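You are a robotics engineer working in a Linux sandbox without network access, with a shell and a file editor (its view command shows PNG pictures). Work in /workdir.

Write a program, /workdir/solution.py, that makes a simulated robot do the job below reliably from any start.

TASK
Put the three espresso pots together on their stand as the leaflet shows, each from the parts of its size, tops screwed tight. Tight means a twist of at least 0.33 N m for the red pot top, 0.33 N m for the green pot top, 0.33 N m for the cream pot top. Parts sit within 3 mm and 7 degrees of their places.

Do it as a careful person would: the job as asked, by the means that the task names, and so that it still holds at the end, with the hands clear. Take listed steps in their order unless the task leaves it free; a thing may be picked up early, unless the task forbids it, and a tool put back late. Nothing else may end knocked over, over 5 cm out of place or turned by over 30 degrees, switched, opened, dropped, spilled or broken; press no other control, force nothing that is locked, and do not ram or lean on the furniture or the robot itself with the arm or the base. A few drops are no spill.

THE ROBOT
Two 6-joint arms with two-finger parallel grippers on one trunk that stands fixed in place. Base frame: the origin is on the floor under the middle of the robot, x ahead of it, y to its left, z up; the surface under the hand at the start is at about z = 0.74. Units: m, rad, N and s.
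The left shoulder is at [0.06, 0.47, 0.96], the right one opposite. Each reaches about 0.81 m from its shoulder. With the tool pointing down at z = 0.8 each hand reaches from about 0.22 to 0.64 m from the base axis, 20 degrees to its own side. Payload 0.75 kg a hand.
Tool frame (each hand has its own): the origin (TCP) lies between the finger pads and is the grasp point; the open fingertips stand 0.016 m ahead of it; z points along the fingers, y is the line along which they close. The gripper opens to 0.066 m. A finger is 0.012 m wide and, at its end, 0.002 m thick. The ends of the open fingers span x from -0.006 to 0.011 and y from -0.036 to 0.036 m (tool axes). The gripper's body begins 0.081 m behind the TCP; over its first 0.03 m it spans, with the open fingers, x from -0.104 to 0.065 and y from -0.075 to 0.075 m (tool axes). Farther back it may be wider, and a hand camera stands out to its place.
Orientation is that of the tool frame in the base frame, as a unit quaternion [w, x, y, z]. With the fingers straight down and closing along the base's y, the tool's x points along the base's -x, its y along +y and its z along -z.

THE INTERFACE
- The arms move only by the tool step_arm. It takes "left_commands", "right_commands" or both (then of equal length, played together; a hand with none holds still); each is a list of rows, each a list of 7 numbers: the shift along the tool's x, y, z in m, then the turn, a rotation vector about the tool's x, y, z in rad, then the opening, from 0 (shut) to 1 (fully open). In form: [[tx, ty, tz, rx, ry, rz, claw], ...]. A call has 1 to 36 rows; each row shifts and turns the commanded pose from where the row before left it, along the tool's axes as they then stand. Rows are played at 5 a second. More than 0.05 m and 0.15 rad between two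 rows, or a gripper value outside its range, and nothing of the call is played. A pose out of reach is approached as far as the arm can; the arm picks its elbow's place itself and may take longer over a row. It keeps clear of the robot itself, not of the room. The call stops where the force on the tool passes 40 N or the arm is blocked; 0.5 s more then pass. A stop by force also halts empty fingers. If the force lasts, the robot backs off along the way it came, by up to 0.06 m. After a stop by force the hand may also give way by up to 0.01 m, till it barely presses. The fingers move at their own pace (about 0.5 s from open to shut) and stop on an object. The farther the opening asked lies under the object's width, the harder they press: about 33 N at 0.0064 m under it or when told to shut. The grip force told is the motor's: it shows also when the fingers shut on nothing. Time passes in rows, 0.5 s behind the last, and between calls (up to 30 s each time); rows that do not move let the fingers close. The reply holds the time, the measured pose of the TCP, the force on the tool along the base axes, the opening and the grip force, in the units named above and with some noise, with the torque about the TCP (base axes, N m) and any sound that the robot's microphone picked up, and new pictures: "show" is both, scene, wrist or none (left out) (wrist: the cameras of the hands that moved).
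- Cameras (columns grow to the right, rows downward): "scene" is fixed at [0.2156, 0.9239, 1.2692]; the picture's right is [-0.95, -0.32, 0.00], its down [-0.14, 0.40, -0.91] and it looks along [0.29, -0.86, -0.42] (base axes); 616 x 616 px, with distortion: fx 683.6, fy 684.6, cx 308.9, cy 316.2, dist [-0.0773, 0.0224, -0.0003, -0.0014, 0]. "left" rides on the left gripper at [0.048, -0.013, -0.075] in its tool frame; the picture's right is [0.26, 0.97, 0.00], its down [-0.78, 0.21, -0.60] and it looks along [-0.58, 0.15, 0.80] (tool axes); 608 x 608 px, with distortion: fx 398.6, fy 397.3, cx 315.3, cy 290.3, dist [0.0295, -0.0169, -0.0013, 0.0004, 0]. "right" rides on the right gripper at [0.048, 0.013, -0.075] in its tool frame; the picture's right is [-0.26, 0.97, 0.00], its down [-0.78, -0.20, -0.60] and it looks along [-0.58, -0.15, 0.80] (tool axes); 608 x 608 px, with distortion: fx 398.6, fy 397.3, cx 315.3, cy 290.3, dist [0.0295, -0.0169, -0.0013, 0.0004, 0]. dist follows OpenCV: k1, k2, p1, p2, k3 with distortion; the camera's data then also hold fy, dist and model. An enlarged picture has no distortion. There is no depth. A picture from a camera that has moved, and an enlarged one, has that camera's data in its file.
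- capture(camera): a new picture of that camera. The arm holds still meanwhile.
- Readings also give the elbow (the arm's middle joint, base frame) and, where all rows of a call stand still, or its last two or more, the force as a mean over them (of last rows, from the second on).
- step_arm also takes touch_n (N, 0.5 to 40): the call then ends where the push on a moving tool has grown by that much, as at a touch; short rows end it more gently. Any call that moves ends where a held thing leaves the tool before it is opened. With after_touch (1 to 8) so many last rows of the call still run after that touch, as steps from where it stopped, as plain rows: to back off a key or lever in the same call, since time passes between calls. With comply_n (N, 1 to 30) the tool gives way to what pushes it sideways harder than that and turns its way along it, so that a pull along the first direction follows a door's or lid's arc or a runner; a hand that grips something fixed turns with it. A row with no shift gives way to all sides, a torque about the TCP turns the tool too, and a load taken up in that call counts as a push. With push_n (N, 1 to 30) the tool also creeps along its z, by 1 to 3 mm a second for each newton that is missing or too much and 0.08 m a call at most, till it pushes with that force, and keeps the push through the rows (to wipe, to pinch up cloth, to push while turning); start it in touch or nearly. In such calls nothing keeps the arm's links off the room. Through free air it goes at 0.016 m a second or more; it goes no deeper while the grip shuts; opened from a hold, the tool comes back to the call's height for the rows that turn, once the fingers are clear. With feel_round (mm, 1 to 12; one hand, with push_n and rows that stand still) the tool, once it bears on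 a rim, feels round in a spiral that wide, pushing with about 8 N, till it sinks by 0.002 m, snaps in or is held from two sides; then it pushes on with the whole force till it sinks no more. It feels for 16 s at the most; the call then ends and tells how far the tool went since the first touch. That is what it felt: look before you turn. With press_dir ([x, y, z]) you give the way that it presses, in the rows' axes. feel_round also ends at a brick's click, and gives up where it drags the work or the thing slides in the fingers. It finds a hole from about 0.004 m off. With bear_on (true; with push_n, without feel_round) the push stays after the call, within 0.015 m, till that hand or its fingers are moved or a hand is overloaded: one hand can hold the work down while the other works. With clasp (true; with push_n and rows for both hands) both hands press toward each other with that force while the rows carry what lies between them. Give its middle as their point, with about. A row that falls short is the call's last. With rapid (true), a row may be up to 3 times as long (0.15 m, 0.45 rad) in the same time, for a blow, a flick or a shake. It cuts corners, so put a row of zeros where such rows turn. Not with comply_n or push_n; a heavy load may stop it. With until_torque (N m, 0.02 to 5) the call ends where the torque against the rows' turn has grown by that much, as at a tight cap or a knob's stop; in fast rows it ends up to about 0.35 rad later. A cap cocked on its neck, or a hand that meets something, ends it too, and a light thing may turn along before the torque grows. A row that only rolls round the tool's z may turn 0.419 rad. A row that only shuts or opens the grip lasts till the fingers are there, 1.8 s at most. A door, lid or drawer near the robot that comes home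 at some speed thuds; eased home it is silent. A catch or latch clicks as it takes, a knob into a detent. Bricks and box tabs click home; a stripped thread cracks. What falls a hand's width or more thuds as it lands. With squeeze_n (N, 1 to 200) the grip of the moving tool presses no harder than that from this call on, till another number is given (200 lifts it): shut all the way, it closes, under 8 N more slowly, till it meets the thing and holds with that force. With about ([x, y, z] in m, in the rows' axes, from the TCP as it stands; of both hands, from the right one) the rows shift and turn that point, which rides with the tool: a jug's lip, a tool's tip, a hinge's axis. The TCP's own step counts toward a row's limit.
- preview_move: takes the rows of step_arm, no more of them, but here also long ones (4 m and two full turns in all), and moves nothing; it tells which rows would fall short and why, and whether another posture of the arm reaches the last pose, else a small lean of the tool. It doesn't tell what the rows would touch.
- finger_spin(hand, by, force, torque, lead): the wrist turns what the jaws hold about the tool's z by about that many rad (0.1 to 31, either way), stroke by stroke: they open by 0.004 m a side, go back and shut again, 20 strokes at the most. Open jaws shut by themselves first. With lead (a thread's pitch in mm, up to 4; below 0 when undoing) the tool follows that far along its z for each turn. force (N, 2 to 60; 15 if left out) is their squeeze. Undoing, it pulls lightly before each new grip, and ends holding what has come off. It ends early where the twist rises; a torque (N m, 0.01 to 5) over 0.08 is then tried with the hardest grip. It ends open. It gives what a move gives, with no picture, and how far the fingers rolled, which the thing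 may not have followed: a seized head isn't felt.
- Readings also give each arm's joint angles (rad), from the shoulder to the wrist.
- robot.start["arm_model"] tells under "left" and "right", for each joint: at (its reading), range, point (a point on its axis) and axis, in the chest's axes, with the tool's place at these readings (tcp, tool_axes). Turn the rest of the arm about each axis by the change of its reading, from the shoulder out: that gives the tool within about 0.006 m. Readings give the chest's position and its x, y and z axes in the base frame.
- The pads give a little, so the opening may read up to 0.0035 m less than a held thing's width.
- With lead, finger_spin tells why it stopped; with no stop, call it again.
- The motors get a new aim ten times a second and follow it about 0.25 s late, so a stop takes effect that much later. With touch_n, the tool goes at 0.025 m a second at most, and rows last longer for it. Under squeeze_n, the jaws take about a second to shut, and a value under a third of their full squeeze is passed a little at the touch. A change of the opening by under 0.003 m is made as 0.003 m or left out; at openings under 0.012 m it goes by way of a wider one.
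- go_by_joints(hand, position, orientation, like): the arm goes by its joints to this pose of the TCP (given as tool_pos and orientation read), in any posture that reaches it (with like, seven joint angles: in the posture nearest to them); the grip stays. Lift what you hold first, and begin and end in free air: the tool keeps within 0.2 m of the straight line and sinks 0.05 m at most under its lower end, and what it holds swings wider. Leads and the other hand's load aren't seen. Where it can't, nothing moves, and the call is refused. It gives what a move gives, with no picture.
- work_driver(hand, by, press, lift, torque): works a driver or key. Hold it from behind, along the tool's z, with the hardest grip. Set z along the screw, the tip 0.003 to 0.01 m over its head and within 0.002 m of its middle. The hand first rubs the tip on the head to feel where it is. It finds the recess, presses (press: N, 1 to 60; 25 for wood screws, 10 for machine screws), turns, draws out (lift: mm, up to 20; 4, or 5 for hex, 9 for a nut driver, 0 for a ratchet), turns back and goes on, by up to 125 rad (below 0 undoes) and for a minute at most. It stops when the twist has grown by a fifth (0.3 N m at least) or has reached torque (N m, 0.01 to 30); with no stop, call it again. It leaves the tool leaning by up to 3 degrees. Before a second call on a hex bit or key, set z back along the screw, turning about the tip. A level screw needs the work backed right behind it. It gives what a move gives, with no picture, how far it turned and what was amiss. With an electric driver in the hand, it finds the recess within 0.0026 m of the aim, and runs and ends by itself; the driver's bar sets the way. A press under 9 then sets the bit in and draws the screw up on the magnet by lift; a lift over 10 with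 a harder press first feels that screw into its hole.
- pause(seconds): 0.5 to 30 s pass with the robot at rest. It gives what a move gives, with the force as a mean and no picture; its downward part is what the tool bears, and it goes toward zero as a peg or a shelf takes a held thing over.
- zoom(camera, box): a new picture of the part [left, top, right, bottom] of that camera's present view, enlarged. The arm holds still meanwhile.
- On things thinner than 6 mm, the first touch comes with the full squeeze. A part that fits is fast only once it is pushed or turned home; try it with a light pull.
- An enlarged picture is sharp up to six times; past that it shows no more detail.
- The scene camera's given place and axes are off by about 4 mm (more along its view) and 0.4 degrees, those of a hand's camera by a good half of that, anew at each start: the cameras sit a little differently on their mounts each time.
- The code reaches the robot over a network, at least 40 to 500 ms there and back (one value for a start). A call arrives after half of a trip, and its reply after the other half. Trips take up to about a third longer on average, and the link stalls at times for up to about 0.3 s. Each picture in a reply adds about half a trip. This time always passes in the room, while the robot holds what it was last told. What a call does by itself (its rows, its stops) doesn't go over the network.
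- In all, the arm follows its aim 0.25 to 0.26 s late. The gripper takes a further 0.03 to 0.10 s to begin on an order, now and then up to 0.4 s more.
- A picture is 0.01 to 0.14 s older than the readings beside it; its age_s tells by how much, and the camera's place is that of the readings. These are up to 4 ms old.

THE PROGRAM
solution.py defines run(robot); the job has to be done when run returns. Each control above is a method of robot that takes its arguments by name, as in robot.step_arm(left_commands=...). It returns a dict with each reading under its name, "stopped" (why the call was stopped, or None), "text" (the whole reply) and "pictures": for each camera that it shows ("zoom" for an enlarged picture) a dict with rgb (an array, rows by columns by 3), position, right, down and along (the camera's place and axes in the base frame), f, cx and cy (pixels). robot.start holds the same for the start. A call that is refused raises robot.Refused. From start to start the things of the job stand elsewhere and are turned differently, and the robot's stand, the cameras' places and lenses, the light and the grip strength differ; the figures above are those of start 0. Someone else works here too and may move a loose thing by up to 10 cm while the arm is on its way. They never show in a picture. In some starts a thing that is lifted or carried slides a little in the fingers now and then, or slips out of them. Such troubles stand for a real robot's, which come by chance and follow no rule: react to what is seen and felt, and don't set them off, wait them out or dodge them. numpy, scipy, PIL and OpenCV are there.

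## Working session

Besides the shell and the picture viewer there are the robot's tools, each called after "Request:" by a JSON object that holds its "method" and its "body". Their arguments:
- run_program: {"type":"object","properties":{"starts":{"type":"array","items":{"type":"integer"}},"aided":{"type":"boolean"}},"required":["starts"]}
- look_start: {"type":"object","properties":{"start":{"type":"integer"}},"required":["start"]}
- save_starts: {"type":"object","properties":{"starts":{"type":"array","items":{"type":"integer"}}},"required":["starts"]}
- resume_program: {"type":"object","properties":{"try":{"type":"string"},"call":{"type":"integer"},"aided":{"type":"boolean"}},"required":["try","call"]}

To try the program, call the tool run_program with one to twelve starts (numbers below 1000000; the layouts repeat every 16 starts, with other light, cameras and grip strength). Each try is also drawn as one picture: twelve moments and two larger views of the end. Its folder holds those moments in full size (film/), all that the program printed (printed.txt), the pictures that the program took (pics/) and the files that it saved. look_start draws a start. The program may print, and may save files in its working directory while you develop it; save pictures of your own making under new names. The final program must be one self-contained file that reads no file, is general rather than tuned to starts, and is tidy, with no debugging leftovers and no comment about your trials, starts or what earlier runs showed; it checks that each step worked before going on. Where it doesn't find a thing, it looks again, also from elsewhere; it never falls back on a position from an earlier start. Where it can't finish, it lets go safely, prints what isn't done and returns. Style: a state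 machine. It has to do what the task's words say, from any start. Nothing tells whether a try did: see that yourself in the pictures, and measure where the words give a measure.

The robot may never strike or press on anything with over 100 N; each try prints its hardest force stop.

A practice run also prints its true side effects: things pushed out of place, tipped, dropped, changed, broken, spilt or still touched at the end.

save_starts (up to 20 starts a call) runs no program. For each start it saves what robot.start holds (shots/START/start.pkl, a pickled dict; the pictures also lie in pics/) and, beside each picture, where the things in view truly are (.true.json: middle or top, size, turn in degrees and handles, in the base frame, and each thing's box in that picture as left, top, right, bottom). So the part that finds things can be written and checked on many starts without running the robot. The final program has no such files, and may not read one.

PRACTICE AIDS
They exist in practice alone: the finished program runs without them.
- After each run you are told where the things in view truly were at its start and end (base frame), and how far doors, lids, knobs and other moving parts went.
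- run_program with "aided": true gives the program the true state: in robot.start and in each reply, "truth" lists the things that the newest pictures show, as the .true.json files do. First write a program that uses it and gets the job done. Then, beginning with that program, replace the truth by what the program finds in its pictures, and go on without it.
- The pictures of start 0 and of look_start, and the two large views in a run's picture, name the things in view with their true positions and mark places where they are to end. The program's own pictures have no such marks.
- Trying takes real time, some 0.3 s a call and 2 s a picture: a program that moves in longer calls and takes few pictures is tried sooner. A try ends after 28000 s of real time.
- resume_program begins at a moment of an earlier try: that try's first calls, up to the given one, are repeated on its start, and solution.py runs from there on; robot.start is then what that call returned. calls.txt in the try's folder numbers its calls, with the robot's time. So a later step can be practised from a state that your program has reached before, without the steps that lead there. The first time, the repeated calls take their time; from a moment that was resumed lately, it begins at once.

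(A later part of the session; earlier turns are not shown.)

```bash
cd /workdir; ls; ls runs | tail -8; wc -l src/*.py *.py; ls runs/034_start0 runs/030_start0
```

```text
__pycache__
build.sh
cal2.py
cal3.pkl
cal3.py
dev.py
devlib.py
dv.py
e1.py
e2.py
e_top.py
exp.py
expl.py
fing.py
fitstand.py
fs2.py
hy.py
kin.py
lag.pkl
lag0.py
lag1.py
lag2.py
leans.py
lib.py
m0.py
mock.py
mont.py
pics
quant.py
runs
shots
shp.py
side.py
solution.py
src
st.py
st2.py
stand0.pkl
stand1.pkl
start0
stiff.py
tp.pkl
tp.py
tp2.py
tq.py
truth.py
v
vis.py
zs.py
027_start0
028_start0
029_start0
030_start0
031_start0
032_start0
033_start0
034_start0
    83 src/10_base.py
   220 src/20_arm.py
   171 src/30_vision.py
   135 src/40_shapes.py
   101 src/50_hand.py
     8 cal2.py
    34 cal3.py
    60 dev.py
    48 devlib.py
    26 dv.py
    19 e1.py
    27 e2.py
    28 e_top.py
    23 exp.py
   104 expl.py
    43 fing.py
    72 fitstand.py
    15 fs2.py
    11 hy.py
    30 kin.py
    22 lag0.py
    29 lag1.py
    12 lag2.py
    15 leans.py
   710 lib.py
     7 m0.py
    35 mock.py
    15 mont.py
    32 quant.py
    46 shp.py
    17 side.py
   925 solution.py
    12 st.py
     7 st2.py
    20 stiff.py
    23 tp.py
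    18 tp2.py
    11 tq.py
     6 truth.py
    61 vis.py
     7 zs.py
  3288 total
runs/030_start0:
calls.txt
ck0455.pkl
ck0457.pkl
ck0461.pkl
film
film.png
inch.txt
lag.jsonl
log.jsonl
p0442_left.pkl
p0443_right.pkl
p0454_right.pkl
p0457_right.pkl
p0459_right.pkl
p0461_right.pkl
pics
printed.txt
solution.py
z0444_scene.png
z0455_scene.png

runs/034_start0:
calls.txt
ck0470.pkl
ck0513.pkl
film
film.png
inch.txt
lag.jsonl
log.jsonl
p0464_left.pkl
p0472_right.pkl
p0475_right.pkl
p0477_right.pkl
p0479_right.pkl
p0486_right.pkl
p0489_right.pkl
p0491_right.pkl
p0493_right.pkl
p0501_right.pkl
p0504_right.pkl
p0506_right.pkl
p0508_right.pkl
pics
printed.txt
solution.py
```

```bash
cd /workdir; cat src/10_base.py src/20_arm.py
```

```text
import itertools

import cv2
import numpy as np
from scipy.optimize import least_squares
from scipy.spatial.transform import Rotation

MM = 0.001
DEG = np.pi / 180
X, Y, Z = 0, 1, 2
TABLE = 0.74
BOARD = TABLE + 8 * MM


class Trouble(Exception):
    """A step did not have the outcome that it should have."""


# ---------------------------------------------------------------- geometry

def turn(axis, angle):
    """Pose (4 x 4) turned about a coordinate axis; an array of angles gives an array of poses."""
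    angle = np.asarray(angle, float)
    pose = np.zeros(angle.shape + (4, 4)) + np.eye(4)
    i, j = (axis + 1) % 3, (axis + 2) % 3
    pose[..., i, i] = pose[..., j, j] = np.cos(angle)
    pose[..., j, i] = np.sin(angle)
    pose[..., i, j] = -np.sin(angle)
    return pose


def shift(x=0.0, y=0.0, z=0.0):
    pose = np.eye(4)
    pose[:3, 3] = x, y, z
    return pose


def nudged(pose, step):
    """The pose shifted by step[:3] and turned about its own origin by step[3:], in the outer axes."""
    result = pose.copy()
    result[:3, 3] += step[:3]
    result[:3, :3] = cv2.Rodrigues(np.array(step[3:6], float))[0] @ pose[:3, :3]
    return result


def between(first, second):
    """The step that nudges the first pose into the second."""
    twist = Rotation.from_matrix(second[:3, :3] @ first[:3, :3].T).as_rotvec()
    return np.r_[second[:3, 3] - first[:3, 3], twist]


def inverse(pose):
    return np.linalg.inv(pose)


def apply(pose, points):
    return np.asarray(points) @ np.swapaxes(pose[..., :3, :3], -1, -2) + (
        pose[..., None, :3, 3] if pose.ndim > 2 else pose[:3, 3])


def length(vectors):
    return np.linalg.norm(vectors, axis=-1)


def unit(vectors):
    return vectors / (length(vectors)[..., None] + 1e-12)


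def wrapped(angle, period=2 * np.pi):
    return (angle + period / 2) % period - period / 2


def tilt_of(pose):
    return np.arccos(np.clip(pose[2, 2], -1, 1))


def yaw_of(pose):
    return np.arctan2(pose[1, 0] - pose[0, 1], pose[0, 0] + pose[1, 1])


def tool_down(heading, lean=0.0):
    """Tool pose with the fingers down, leant toward the heading and closing across it."""
    return turn(Z, heading) @ turn(Y, np.pi - lean)


# ---------------------------------------------------------------- the arms

UPPER_ARM, FOREARM, HAND, ELBOW_BEND = 0.3059, 0.3001, 0.1998, 0.196
FULL_OPENING = 66 * MM
REAL_JOINTS = [0, 1, 3, 4, 5, 6]
JOINT_RANGE = np.array([[-3.0, -1.7, 0.5, -2.95, 0.25, -3.0], [3.0, 1.17, 3.0, 2.95, 2.14, 3.0]])
LAG = np.array([[-2, 0, -7, -1, -5, -2], [2, 6, 1, 1, -1, 2]]) * 1e-3
SHOULDER_LAG_PER_LEVER = np.array([-0.09, -0.025])
STEP_DOUBT = np.array([1.2, 1.5, 2.5, 2, 2.5, 3]) * 1e-3
REVERSAL_DOUBT = np.array([1.6, 9, 4, 2.2, 3.2, 3.5]) * 1e-3


class Arm:
    """Kinematics of one arm, and moves that allow for the sag and friction of its soft joints.

    Joint vectors are as the motors read them. Poses are true ones: they include the joint
    offsets, the flex and the base's misplacement that the calibration has found.
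    """

    def __init__(self, robot, side):
        self.robot, self.side = robot, side
        self.mirror = -1 if side == "left" else 1
        self.signs = np.array([self.mirror, 1, 1, self.mirror, 1, self.mirror])
        start = robot.start
        self.shoulder = np.add(start["arm_model"][side]["point"][1], start["chest position"])
        self.offsets, self.flex, self.base = np.zeros(6), np.zeros(6), np.eye(4)
        self.trim = np.zeros(6)
        self.rising = np.ones(6, bool)
        self.claw = 1.0
        self.read(start)
        self.aim = self.q.copy()
        tool = self.frames(self.q)[5]
        self.mount = inverse(tool) @ camera_pose(start["pictures"][side])

    def frames(self, q):
        """The frame of each joint; the last is the tool's."""
        q = np.asarray(q)
        waist = shift(*self.shoulder) @ turn(Z, q[..., 0])
        upper = waist @ turn(Y, q[..., 1] + ELBOW_BEND)
        fore = upper @ shift(z=UPPER_ARM) @ turn(Y, q[..., 2] - ELBOW_BEND)
        roll = fore @ shift(z=FOREARM) @ turn(Z, q[..., 3])
        wrist = roll @ turn(Y, q[..., 4])
        return waist, upper, fore, roll, wrist, wrist @ shift(z=HAND) @ turn(Z, q[..., 5])

    def jacobian(self, q, point=(0, 0, 0)):
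        """Motion of a point of the tool, and the tool's turn, per radian of each joint."""
        frames = self.frames(q)
        tip = (frames[5] @ shift(*point))[..., :3, 3]
        axes = np.stack([f[..., :3, k] for f, k in zip(frames, (Z, Y, Y, Z, Y, Z))], -2)
        levers = tip[..., None, :] - np.stack([f[..., :3, 3] for f in frames], -2)
        return np.swapaxes(np.concatenate([np.cross(axes, levers), axes], -1), -1, -2)

    def levers(self, q):
        return -self.jacobian(q)[..., 2, :]

    def pose(self, q=None):
        q = self.q if q is None else q
        return self.base @ self.frames(q + self.offsets + self.flex * self.levers(q))[5]

    def solve(self, pose):
        """Joint angles of an ideal arm for a tool pose; NaN where it is out of reach."""
        wrist = pose[..., :3, 3] - HAND * pose[..., :3, 2] - self.shoulder
        waist = np.arctan2(wrist[..., 1], wrist[..., 0])
        out, up = np.hypot(wrist[..., 0], wrist[..., 1]), wrist[..., 2]
        cosine = (out ** 2 + up ** 2 - UPPER_ARM ** 2 - FOREARM ** 2) / (2 * UPPER_ARM * FOREARM)
        bend = np.arccos(np.where(np.abs(cosine) < 1, cosine, np.nan))
        upper = np.arctan2(out, up) - np.arctan2(FOREARM * np.sin(bend), UPPER_ARM + FOREARM * np.cos(bend))
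        m = turn(Y, -upper - bend) @ turn(Z, -waist) @ pose
        return np.stack([waist, upper - ELBOW_BEND, bend + ELBOW_BEND,
                         np.arctan2(m[..., 1, 2], m[..., 0, 2]), np.arccos(np.clip(m[..., 2, 2], -1, 1)),
                         np.arctan2(m[..., 2, 1], -m[..., 2, 0])], -1)

    def joints(self, pose):
        """The readings at which the tool truly has this pose."""
        q = self.solve(inverse(self.base) @ pose) - self.offsets
        return q - self.flex * self.levers(q)

    def margin(self, q):
        """How far joint vectors stay within the usable range; negative if they do not."""
        return np.nan_to_num(np.minimum(q - JOINT_RANGE[0], JOINT_RANGE[1] - q).min(-1), nan=-1.0)

    def read(self, reply):
        """Takes in the readings of a reply; the finely given TCP refines the coarse joint angles."""
        q = np.array(reply[self.side + "_joint angles"])[REAL_JOINTS] * self.signs
        slope = self.jacobian(q)[:3]
        miss = reply[self.side + "_tool_pos"] - self.frames(q)[5][:3, 3]
        self.q = q + slope.T @ np.linalg.solve(slope @ slope.T + 0.03 * np.eye(3), miss)
        self.opening = reply[self.side + "_opening"]
        self.reply = reply
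        return reply

    def lag(self, q, rising):
        """How far the command has to lead the joints while each of them rises or falls."""
        lag = np.where(rising, LAG[1], LAG[0])
        lag[1] += SHOULDER_LAG_PER_LEVER[int(rising[1])] * self.levers(q)[1]
        return lag

    def rows(self, aims, claw):
        """Rows for step_arm that take the commanded pose through these joint vectors."""
        rows = []
        poses = self.frames(np.vstack([self.aim, aims]))[5]
        for last, pose in zip(poses, poses[1:]):
            step = between(last, pose)
            count = int(max(length(step[:3]) / 0.049, length(step[3:]) / 0.148)) + 1
            for k in range(count):
                axes = nudged(last, step * k / count)[:3, :3]
                rows.append([*(step[:3] @ axes / count), *(step[3:] @ axes / count), claw])
        self.aim = np.array(aims[-1])
        return np.array(rows).tolist()

    def send(self, aims, **options):
        rows = self.rows(aims, self.claw)
        for first in range(0, len(rows), 36):
            command = {self.side + "_commands": rows[first:first + 36]}
            reply = self.read(self.robot.step_arm(**command, **options))
            if reply["stopped"]:
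                self.aim, self.trim, self.rising[1] = self.q.copy(), np.zeros(6), True
                raise Trouble(f"the {self.side} arm was stopped: {reply['stopped']}")
        return reply

    def synchronise(self):
        """Makes the commanded pose known again by sending the arm to where it already is."""
        self.aim = self.q + self.lag(self.q, np.array([1, 0, 0, 1, 0, 1], bool)) * 0.7
        pose = self.frames(self.aim)[5]
        x, y, z, w = Rotation.from_matrix(pose[:3, :3]).as_quat()
        self.read(self.robot.go_by_joints(hand=self.side, position=pose[:3, 3].tolist(), orientation=[w, x, y, z],
                                          like=self.reply[self.side + "_joint angles"]))

    def paced(self, path, speed):
        """One joint vector a row along the path, with a gentle start and end."""
        poses = self.frames(path)[5]
        turned = length(np.diff(poses[:, :3, :3], axis=0).reshape(-1, 9)) / np.sqrt(2)
        cost = np.max([length(np.diff(poses[:, :3, 3], axis=0)) / 0.04, turned / 0.125,
                       np.abs(np.diff(path, axis=0)).max(1) / 0.2], axis=0) / speed
        cost = np.r_[0, np.cumsum(cost + 1e-9)]
        count = int(np.ceil(cost[-1] + 1.4))
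        steps = np.minimum(np.minimum(np.arange(count), np.arange(count)[::-1]) + 1.0, 2.5)
        moments = np.cumsum(steps) / steps.sum() * cost[-1]
        return np.stack([np.interp(moments, cost, column) for column in path.T], 1)

    def follow(self, path, speed=1.0, rest=0, free=True):
        """Moves along a path of joint vectors. In free air, the lag that is left trims the next move."""
        if self.margin(path[1:]).min() < -0.04:
            raise Trouble(f"a pose is out of the {self.side} arm's reach")
        points = self.paced(path, speed)
        aims = []
        for step, q in zip(np.diff(np.vstack([path[0], points]), axis=0), points):
            self.rising = np.where(np.abs(step) > 3e-4, step > 0, self.rising)
            self.trim = self.trim * np.exp(-np.abs(step).max() / 0.2)
            aims.append(q + self.lag(q, self.rising) + self.trim)
        self.send(aims + aims[-1:] * rest)
        if free:
            self.learn_trim()

    def learn_trim(self):
        self.trim = np.clip(self.aim - self.q - self.lag(self.q, self.rising), -0.025, 0.025)

    def straight(self, *poses):
        """Joint path along straight lines from the present pose through the poses."""
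        corners = [self.pose(), *poses]
        return self.joints(np.array([corners[0]] + [
            nudged(a, between(a, b) * share) for a, b in zip(corners, corners[1:]) for share in np.linspace(0.1, 1, 10)]))

    def glide(self, *poses, **options):
        self.follow(self.straight(*poses), **options)

    def miss(self, pose, point):
        """The step that takes a point of the tool to where this pose has it."""
        return between(self.pose() @ shift(*point), pose @ shift(*point))

    def inch(self, step, point, scale):
        """A small step of a point of the tool, by the joints that are the least likely to stick or jump."""
        slope, wanted = self.jacobian(self.q, point) / scale[:, None], step / scale
        best, least = np.zeros(6), np.inf
        for chosen in map(np.array, itertools.product((False, True), repeat=6)):
            if chosen.any():
                change = np.zeros(6)
                change[chosen] = np.linalg.lstsq(slope[:, chosen], wanted, rcond=None)[0]
                doubt = np.where((change > 0) == self.rising, STEP_DOUBT, REVERSAL_DOUBT) + 0.1 * np.abs(change)
                cost = np.sum((wanted - slope @ change) ** 2) + 0.5 * np.sum((doubt * length(slope.T))[chosen] ** 2)
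                if cost < least:
                    best, least = change, cost
        rising = np.where(best != 0, best > 0, self.rising)
        aim = self.aim + best + self.lag(self.q, rising) - self.lag(self.q, self.rising)
        self.rising = rising
        self.send([aim])

    def settle(self, pose, point=(0, 0, 0), across=0.4 * MM, along=0.7 * MM, tries=8):
        """Inches through free air until a point of the tool is where this pose has it."""
        scale = np.array([across, across, along, 0.015, 0.015, 0.03])
        for left in range(tries, -1, -1):
            miss = self.miss(pose, point)
            close = max(length(miss[:2]) / across, *np.abs(miss / scale)[2:]) < 1
            if close or not left:
                self.learn_trim()
                return close
            self.inch(miss, point, scale)

    def sink(self, pose, point, press=4 * MM, stride=3 * MM):
        """Lowers a point of the tool straight toward its place until it is held up; returns the height left."""
        scale = np.array([0.4 * MM, 0.4 * MM, 1 * MM, 0.02, 0.02, 0.04])
        owed = 0.0
        while True:
            miss = self.miss(pose, point)
            if owed > press or miss[Z] > press / 2:
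                return -miss[Z]
            self.inch(np.r_[miss[:2], -stride, miss[3:]], point, scale)
            owed = max(0.0, 0.75 * owed + stride - (self.miss(pose, point)[Z] - miss[Z]))

    def grip(self, opening, rest=2, **options):
        self.claw = float(np.clip(opening / FULL_OPENING, 0, 1))
        return self.send([self.aim] * (1 + rest), **options)


def camera_pose(picture):
    pose = shift(*picture["position"])
    pose[:3, :3] = Rotation.from_matrix(np.array([picture[k] for k in ("right", "down", "along")]).T).as_matrix()
    return pose
```

```bash
cd /workdir; cat src/30_vision.py src/40_shapes.py src/50_hand.py
```

```text
# ---------------------------------------------------------------- pictures and edge fitting

class View:
    """A picture with its camera's pose, and the part of it that the fingers cover."""

    def __init__(self, picture, pose):
        self.rgb, self.pose = picture["rgb"], pose
        self.focal = np.array([picture["f"], picture.get("fy", picture["f"])])
        self.centre = np.array([picture["cx"], picture["cy"]])
        self.distortion = np.array(picture.get("dist", np.zeros(5)), float)
        self.size = np.array(self.rgb.shape[1::-1])
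        self.image, self.blurs = cv2.GaussianBlur(self.rgb.astype(np.float32), (0, 0), 0.8), {}
        self.covered = np.zeros(self.rgb.shape[:2], np.uint8)

    @property
    def eye(self):
        return self.pose[:3, 3]

    def project(self, points):
        local = (np.asarray(points) - self.eye) @ self.pose[:3, :3]
        depth = np.maximum(local[..., 2], 5 * MM)
        x, y = local[..., 0] / depth, local[..., 1] / depth
        k1, k2, p1, p2, k3 = self.distortion
        r2 = np.minimum(x * x + y * y, 2.0)
        gain = 1 + r2 * (k1 + r2 * (k2 + r2 * k3))
        return np.stack([x * gain + 2 * p1 * x * y + p2 * (r2 + 2 * x * x),
                         y * gain + p1 * (r2 + 2 * y * y) + 2 * p2 * x * y], -1) * self.focal + self.centre

    def scale(self, point):
        """Pixels per metre at a point."""
        return self.focal[0] / max((point - self.eye) @ self.pose[:3, 2], 0.02)

    def blurred(self, width):
        level = max(0, round(np.log2(width)))
        if level not in self.blurs:
            self.blurs[level] = cv2.GaussianBlur(self.rgb, (0, 0), 0.6 * 2 ** level)
        return self.blurs[level]

    def cover(self, hulls):
        for hull in hulls:
            corners = np.clip(self.project(hull), -20000, 20000).astype(np.int32)
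            cv2.fillConvexPoly(self.covered, cv2.convexHull(corners), 1)

    def shows(self, pixels):
        inside = np.all((pixels > 3) & (pixels < self.size - 4), axis=-1)
        index = np.clip(pixels, 0, self.size - 1).astype(int)
        return inside & (self.covered[index[..., 1], index[..., 0]] == 0)

    def sample(self, pixels, image=None):
        grid = np.asarray(pixels, np.float32)
        grid = grid if grid.ndim == 3 else grid[None]
        values = cv2.remap(self.image if image is None else image, grid[..., 0], grid[..., 1], cv2.INTER_LINEAR,
                           borderMode=cv2.BORDER_REPLICATE).astype(np.float32)
        return values if np.ndim(pixels) == 3 else values[0]

    def find_edges(self, pixels, normals, signed, reach):
        """Offset along each normal to the likeliest edge within reach, and its strength."""
        steps = np.arange(-reach - 1.5, reach + 1.51, 0.5)
        line = pixels[:, None] + normals[:, None] * steps[:, None]
        side = normals[:, None, ::-1] * [1.5, -1.5]
        profile = sum(self.sample(line + k * side) for k in (-1, 0, 1)) / 3
        change = profile[:, 2:] - profile[:, :-2]
        slope = np.where(signed[:, None], change.mean(2), length(change) / np.sqrt(3))
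        middle, steps = slope[:, 1:-1], steps[2:-2]
        peak = (middle >= slope[:, :-2]) & (middle > slope[:, 2:]) & (middle > 1.0)
        merit = np.where(peak, np.abs(middle) ** 0.7 * np.exp(-0.5 * (1.3 * steps / reach) ** 2), 0)
        row, best = np.arange(len(pixels)), merit.argmax(1)
        a, b, c = (slope[row, best + k] for k in range(3))
        return steps[best] + 0.25 * (a - c) / np.minimum(a - 2 * b + c, -1e-6), np.where(merit.max(1) > 0, b, 0)


class Outline:
    """The edges of a shape that one view should show, as points with normals in the picture.

    A shape lists an edge point as nine numbers: its place, its tangent, and the direction
    of the brighter side (zero if that may be either).
    """

    def __init__(self, shape, pose, view, hiders=()):
        edges = shape.edges(apply(inverse(pose), view.eye))
        points = apply(pose, edges[:, :3])
        keep = view.shows(view.project(points))
        for hider in hiders:
            back = inverse(hider.pose)
            keep[keep] = ~hider.shape.hides(apply(back, points[keep]), apply(back, view.eye), 1 * MM)
        self.view, self.local = view, edges[keep, :3]
        self.pixels = view.project(points[keep])
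        along, bright = (view.project(apply(pose, self.local + 1e-4 * edges[keep, k:k + 3])) - self.pixels
                         for k in (3, 6))
        self.normals = unit(along)[:, ::-1] * [1, -1]
        self.normals[(bright * self.normals).sum(1) < 0] *= -1
        self.signed = edges[keep, 6:].any(1)
        self.offsets, self.strengths = np.zeros((2, len(self.local)))

    def search(self, reach):
        if len(self.local):
            self.offsets, self.strengths = self.view.find_edges(self.pixels, self.normals, self.signed, reach)
        return self

    def misses(self, pose):
        """Distances in pixels from the edges found to the shape at this pose."""
        return ((self.view.project(apply(pose, self.local)) - self.pixels) * self.normals).sum(1) - self.offsets


def slid(shape, pose, views, reach, hiders=(), axes=np.eye(3)):
    """The pose slid along the first two axes to where the views show the shape's edges best, and that merit."""
    step = max(0.5 * MM, reach / 16)
    grid = np.array(list(itertools.product(np.arange(-reach, reach + step / 2, step), repeat=2)))
    merit, count = np.zeros(len(grid)), 10
    for view in views:
        outline = Outline(shape, pose, view, hiders)
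        if len(outline.local):
            points, width = apply(pose, outline.local), max(1.0, step * view.scale(pose[:3, 3]))
            slope = np.stack([view.project(points + MM * axes[:, k]) - outline.pixels for k in (X, Y)], 1) / MM
            pixels, across = outline.pixels[:, None] + grid @ slope, outline.normals[:, None] * width
            change = view.sample(pixels + across, view.blurred(width)) - view.sample(pixels - across, view.blurred(width))
            strength = np.where(outline.signed[:, None], change.mean(2), 0.8 * length(change) / np.sqrt(3))
            merit += np.tanh(strength / 25).sum(0)
            count += len(points)
    best = np.argmax(merit * (1 - 0.1 * (length(grid) / reach) ** 2))
    return shift(*(axes[:, :2] @ grid[best])) @ pose, merit[best] / count


class Fit:
    """Pose of a shape that best matches the edges in some views, held near a prior by its spread.

    The spread gives standard deviations of a step (shift, turn) in the given axes.
    """

    def __init__(self, shape, prior, spread, views, reaches, hiders=(), start=None, axes=np.eye(3)):
        self.pose = prior if start is None else start
        stiffness = np.kron(np.eye(2), axes.T) / np.array(spread)[:, None]
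        for reach in reaches:
            pixels = [max(1.5, reach * view.scale(self.pose[:3, 3])) for view in views]
            self.outlines = [Outline(shape, self.pose, v, hiders).search(p) for v, p in zip(views, pixels)]
            counts = [len(outline.local) for outline in self.outlines]
            soft = np.repeat(np.maximum(np.array(pixels) / 5, 0.5), counts)
            strengths = np.concatenate([outline.strengths for outline in self.outlines])
            trust = np.clip(strengths / 8, 0, 1) * 0.1 / soft ** 2
            slope = np.stack([self.misses(nudged(self.pose, step)) for step in np.eye(6) * 1e-6], 1)
            slope = (slope - self.misses(self.pose)[:, None]) / 1e-6
            for width in (4, 2, 1, 1):
                misses = self.misses(self.pose)
                weights = trust / (1 + (misses / soft / width) ** 2) ** 1.5
                self.information = slope.T @ (slope * weights[:, None])
                pull = slope.T @ (weights * misses) + stiffness.T @ stiffness @ between(prior, self.pose)
                self.pose = nudged(self.pose, -np.linalg.solve(self.information + stiffness.T @ stiffness, pull))
        self.count = len(strengths)
        hits = np.clip(strengths / 5, 0, 1) * np.exp(-0.5 * (self.misses(self.pose) / (1.6 * soft)) ** 2)
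        self.support = hits.sum() / (self.count + 10)

    def misses(self, pose):
        return np.concatenate([outline.misses(pose) for outline in self.outlines])


def line_edge(start, end, bright=(0, 0, 0), count=20):
    start, end = np.array(start, float), np.array(end, float)
    shares = (np.arange(count)[:, None] + 0.5) / count
    return np.hstack([start + shares * (end - start), np.tile([*unit(end - start), *bright], (count, 1))])


def ring_edge(radius, height, outward=0, upward=0, sides=0, count=60):
    """A level circle or polygon; the brighter side lies so far outward and upward of it."""
    angle = (np.arange(count) + 0.5) * 2 * np.pi / count
    facing = angle - wrapped(angle - np.pi / sides, 2 * np.pi / sides) if sides else angle
    radius = radius * np.cos(np.pi / sides) / np.cos(angle - facing) if sides else radius
    cos, sin, one = np.cos(facing), np.sin(facing), np.ones(count)
    return np.stack([radius * np.cos(angle), radius * np.sin(angle), height * one, -sin, cos, 0 * one,
                     outward * cos, outward * sin, upward * one], 1)


# ---------------------------------------------------------------- shapes

class Fingers:
    """Both fingers at an opening, in the tool frame. Lengths of one finger are in mm from its inner face."""

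    TIP = np.array([3.0, 0, 16]) * MM
    BLADE = [(-1.8, 0, 16), (7.8, 0, 16), (7.8, 2.2, 16), (-1.8, 2.2, 16),
             (-19, 4.7, -32), (-19, 23, -32), (22, 4.7, -32), (18, 23, -32)]
    KNUCKLE = [(x, y, z) for y in (4.7, 25) for x, z in ((-19, -32), (24, -32), (33, -42), (33, -56), (20, -70), (-27, -58))]

    def __init__(self, opening):
        self.opening = opening

    def both(self, points):
        points = np.array(points) * MM + [0, self.opening / 2, 0]
        return points, points * [1, -1, 1]

    def hulls(self, margin=0.7 * MM):
        return [hull + margin * np.sign(hull - hull.mean(0)) for hull in self.both(self.BLADE) + self.both(self.KNUCKLE)]

    def edges(self, eye):
        corners = self.both([(4.7, 0, 16), (-0.7, 0, 16), (-2.6, 0.2, 13.7), (-18.3, 4.56, -30),
                             (8.42, 2.95, 14), (13.25, 13.42, -10)])
        return np.vstack([edge for side, c in zip((1, -1), corners) for edge in (
            line_edge(c[0], c[1], (0, -side, 1), 10), line_edge(c[2], c[3], (-1, -side, 0), 30),
            line_edge(c[4], c[5], (0, side, 1), 30))])


class Stand:
    """The board with its three ring seats; the origin lies under its middle."""

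    HALF = np.array([125, 108.5]) * MM
    DECK, RING_TOP, RING_WALL, BEVEL = 12 * MM, 18 * MM, 4.5 * MM, 0.75 * MM
    SEATS = np.array([(-72.0, -55.25), (68.27, -53.25), (0.17, 55.13)]) * MM
    OUTER = np.array([37.6, 41.6, 45.6]) * MM

    def edges(self, eye):
        found = []
        for seat, outer in zip(self.SEATS, self.OUTER):
            for radius, facing in ((outer, 1), (outer - self.RING_WALL, -1)):
                for height, upward in ((self.RING_TOP - self.BEVEL, 1), (self.DECK + self.BEVEL, -1)):
                    ring = ring_edge(radius, height, upward=upward)
                    outward = unit(ring[:, :2])
                    ring[:, :2] += seat
                    found.append(ring[facing * (outward * unit(eye - ring[:, :3])[:, :2]).sum(1) > 0.15])
        corners = np.array([(1, 1), (-1, 1), (-1, -1), (1, -1)]) * (self.HALF - 0.6 * MM)
        for a, b in zip(corners, np.roll(corners, -1, 0)):
            outward = unit(a + b)
            if outward @ (eye[:2] - a) < 0:
                found.append(line_edge([*a, self.DECK], [*b, self.DECK], [*outward, 0], 40))
        return np.vstack(found)


class Lathe:
    """A part that is round or ten-sided about its z axis, with the origin under its middle.

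    All is given in mm. slices: (height, inner radius, outer radius) from bottom to top;
    faceted: the heights between which it is ten-sided; rims: (radius, height, outward, upward)
    as for ring_edge; flanks: (radius, height, radius, height, outward) of walls seen in outline.
    """

    def __init__(self, slices, rims, flanks=(), faceted=(0, 0)):
        self.slices, self.faceted = np.array(slices) * MM, np.array(faceted) * MM
        self.rims, self.flanks = rims, flanks
        self.height, self.radius = self.slices[-1, 0], self.slices[:, 2].max()
        self.levels = np.unique(np.r_[self.slices[:, 0], np.arange(0, self.height, 4 * MM)])
        self.rings = np.vstack([ring_edge(r * MM, z * MM, outward, upward, 10 * (faceted[0] < z < faceted[1]))
                                for r, z, outward, upward in rims])

    def walls(self, heights):
        return (np.interp(heights, self.slices[:, 0], self.slices[:, k]) for k in (1, 2))

    def hides(self, points, eye, margin):
        """Which points have this part between them and the eye."""
        rise = (eye[2] - points[:, 2:]) + 1e-9
        share = (self.levels - points[:, 2:]) / rise
        x, y = (points[:, k:k + 1] + share * (eye[k] - points[:, k:k + 1]) for k in (X, Y))
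        facet = np.cos(wrapped(np.arctan2(y, x) - np.pi / 10, np.pi / 5)) / np.cos(np.pi / 10)
        radius = np.hypot(x, y) * np.where((self.levels > self.faceted[0]) & (self.levels < self.faceted[1]), facet, 1)
        inner, outer = self.walls(self.levels)
        passed = (share < 1) & (share * np.abs(rise) > 0.3 * MM)
        outside, within = passed & (radius > outer + margin), passed & (radius < inner - margin)
        return (passed & ~outside & ~within).any(1) | (outside.any(1) & within.any(1))

    def edges(self, eye):
        found = [self.rings]
        bearing, distance = np.arctan2(eye[1], eye[0]), np.hypot(eye[0], eye[1])
        for r0, z0, r1, z1, outward in self.flanks:
            cosine = (r0 * MM + (eye[2] - z0 * MM) * (r1 - r0) / (z1 - z0)) / (distance + 1e-9)
            for angle in bearing + np.arccos(cosine) * np.array([1, -1]) if abs(cosine) < 1 else ():
                out = np.array([np.cos(angle), np.sin(angle), 0])
                found.append(line_edge((r0 * out + [0, 0, z0]) * MM, (r1 * out + [0, 0, z1]) * MM, outward * out, 6))
        found = np.vstack(found)
        return found[~self.hides(found[:, :3], eye, 0)]


def boiler_shape(size):
    neck, base, top = 22.65 + 4 * size, 32 + 4 * size, 50 + 8 * size
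    return Lathe([(0, 0, base), (2.5, 0, base), (top - 14.1, neck - 4.4, neck + 1.5), (top - 14, neck - 4.4, neck + 2.4),
                  (top - 10.6, neck - 4.4, neck + 2.4), (top - 10.5, neck - 4.4, neck), (top, neck - 4.4, neck)],
                 [(neck - 4.4, top, 1, 0), (neck, top, 0, 0), (neck + 2.4, top - 10.6, 0, 0), (base, 2.5, 0, 0)],
                 faceted=(-1, top - 14.05))


def basket_shape(size):
    flange, cup, top = 22 + 4 * size, 17 + 4 * size, 46 + 8 * size
    floor, neck = top - 17 - 2 * size, top - 29 - 3 * size
    return Lathe([(0, 0, 4.5), (neck, 0, 4.5), (floor, 0, cup), (floor + 0.1, cup - 1.2, cup), (top - 4.6, cup - 1.2, cup),
                  (top - 4.5, cup - 1.2, flange), (top - 3.5, cup - 1.2, flange), (top - 3.4, cup - 1.2, cup), (top, cup - 1.2, cup)],
                 [(cup - 1.2, top, 1, 0), (flange, top - 3.5, 0, 0), (cup, floor, 0, 0)],
                 [(4.5, 0, 4.5, neck, 0), (4.5, neck, cup, floor, 0), (cup, floor, cup, top - 5, 0)])


def gasket_shape(size):
    outer = 22.5 + 4 * size
    return Lathe([(0, outer - 4.5, outer), (3.5, outer - 4.5, outer)], [(outer, 3.5, -1, 0), (outer - 4.5, 3.5, 1, 0)])


def disc_shape(size):
    outer = 22.5 + 4 * size
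    return Lathe([(0, 0, outer - 7.5), (2.9, 0, outer - 7.5), (3, 0, outer), (4, 0, outer)], [(outer - 0.15, 4, 0, 0)])


def top_shape(size):
    rim, collar, top = 30.8 + 4 * size, 26 + 4 * size, 62 + 8 * size
    return Lathe([(0, 0, collar), (15, 0, collar), (17, 0, collar - 2), (17.1, collar - 4, collar - 2), (top, rim - 2.1, rim)],
                 [(rim, top, 0, 0), (rim - 2.1, top, 1, 0), (collar, 0.3, 0, 0)], faceted=(16, top + 1))


def lid_shape(size):
    rim = 31 + 4 * size
    return Lathe([(0, 0, rim - 4.5), (4.9, 0, rim - 4.5), (5, 0, rim), (8.3, 0, rim), (17, 0, 5.5), (31, 0, 7.6), (33, 0, 4)],
                 [(rim, 8.3, 0, 0), (7.6, 31, 1, 0)], [(5.5, 18, 7.6, 31, 1)], faceted=(4.95, 15))


# ---------------------------------------------------------------- an arm with its camera

class Hand(Arm):
    """An arm that looks with its camera."""

    def __init__(self, robot, side):
        super().__init__(robot, side)
        self.lens = robot.start["pictures"][side]
        self.sightings = []

    def look(self, at=None, radius=None):
        """A new view; enlarged to this radius round a point, if one is given."""
        camera = self.pose() @ self.mount
        if at is None:
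            picture = self.robot.capture(camera=self.side)["pictures"][self.side]
        else:
            whole = View(self.lens, camera)
            half = int(np.clip(radius * whole.scale(at), 60, whole.size.min() // 2))
            column, row = np.clip(whole.project(at), half, whole.size - half).astype(int).tolist()
            box = [column - half, row - half, column + half, row + half]
            picture = self.robot.zoom(camera=self.side, box=box)["pictures"]["zoom"]
        return self.view_of(picture)

    def view_of(self, picture):
        view = View(picture, self.pose() @ self.mount)
        view.hand, view.joints = self, self.q.copy()
        view.cover([apply(self.pose(), hull) for hull in Fingers(self.opening).hulls()])
        return view

    def find_mount(self, picture):
        """Corrects the camera's place on the gripper by where it sees the fingers. True if it saw them well."""
        fingers, view = Fingers(self.opening), View(picture, self.mount)
        start = slid(fingers, np.eye(4), [view], 12 * MM)[0]
        fit = Fit(fingers, np.eye(4), [4 * MM] * 3 + [0.003] * 3, [view],
                  np.array([5, 4, 3, 2, 1, 0.6]) * MM, start=start)
        if fit.support > 0.6:
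            self.mount = inverse(fit.pose) @ self.mount
        return fit.support > 0.6

    def facing(self, target, distance, orientation):
        """The tool pose in this orientation that has the target between the fingertips in the picture."""
        eye = self.mount[:3, 3]
        pose = orientation.copy()
        pose[:3, 3] = target - orientation[:3, :3] @ (eye + distance * unit(Fingers.TIP + [6 * MM, 0, 0] - eye))
        return pose

    def heading_to(self, point):
        return np.arctan2(point[1] - self.shoulder[1], point[0] - self.shoulder[0])


class Calibration:
    """The errors of both arms, and the stand's place, from sightings of the stand."""

    OFFSETS = [12, 12, 12, 40, 40, 40]
    FLEX = [10] * 6
    BASE = [10, 5, 2, 3, 3, 1]
    MOUNT = [0.5, 0.3, 0.4, 1.5, 2, 1]
    SPREAD = np.array([OFFSETS, FLEX, BASE, MOUNT]) * 1e-3
    USUAL_FLEX = np.array([0, -5, -8, -6, 4, 0]) * 1e-3

    def __init__(self, hands, stand):
        self.hands, self.stand, self.first = hands, stand, stand
        self.mounts = [hand.mount for hand in hands]
        self.values = np.zeros(3 + 24 * len(hands))

    def add(self, view, fit):
        """Notes where the stand was relative to the camera, and how sure that is."""
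        axes = np.kron(np.eye(2), view.pose[:3, :3])
        doubt = np.linalg.inv(fit.information + np.eye(6)) + np.diag([0.4 * MM] * 3 + [0.0015] * 3) ** 2
        weight = np.linalg.cholesky(np.linalg.inv(axes.T @ doubt @ axes)).T
        view.hand.sightings.append((view.joints, inverse(view.pose) @ fit.pose, weight))

    def adopt(self, values):
        self.values = values
        self.stand = nudged(self.first, np.array([values[0], values[1], 0, 0, 0, values[2] * 4]) * 0.03)
        for hand, mount, own in zip(self.hands, self.mounts, values[3:].reshape(-1, 4, 6) * self.SPREAD):
            hand.offsets, hand.flex = own[0], own[1] + self.USUAL_FLEX
            hand.base = nudged(shift(*hand.shoulder), own[2]) @ shift(*-hand.shoulder)
            hand.mount = nudged(np.eye(4), own[3]) @ mount

    def misses(self, values):
        self.adopt(values)
        found = [values]
        for hand in self.hands:
            if hand.sightings:
                joints, seen, weights = map(np.array, zip(*hand.sightings))
                expected = inverse(hand.pose(joints) @ hand.mount) @ self.stand
                twist = Rotation.from_matrix(seen[:, :3, :3] @ np.swapaxes(expected[:, :3, :3], 1, 2)).as_rotvec()
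                found.append((weights @ np.c_[seen[:, :3, 3] - expected[:, :3, 3], twist][..., None]).ravel())
        return np.concatenate(found)

    def solve(self):
        values = self.values
        for width in (100, 5, 3, 3):
            misses = self.misses(values)
            slope = np.stack([self.misses(values + step) - misses for step in np.eye(len(values)) * 1e-5], 1) / 1e-5
            weights = np.where(np.arange(len(misses)) < len(values), 1, 1 / (1 + (misses / width) ** 2))
            values = values - np.linalg.solve(slope.T @ (slope * weights[:, None]), slope.T @ (weights * misses))
        self.adopt(values)
```

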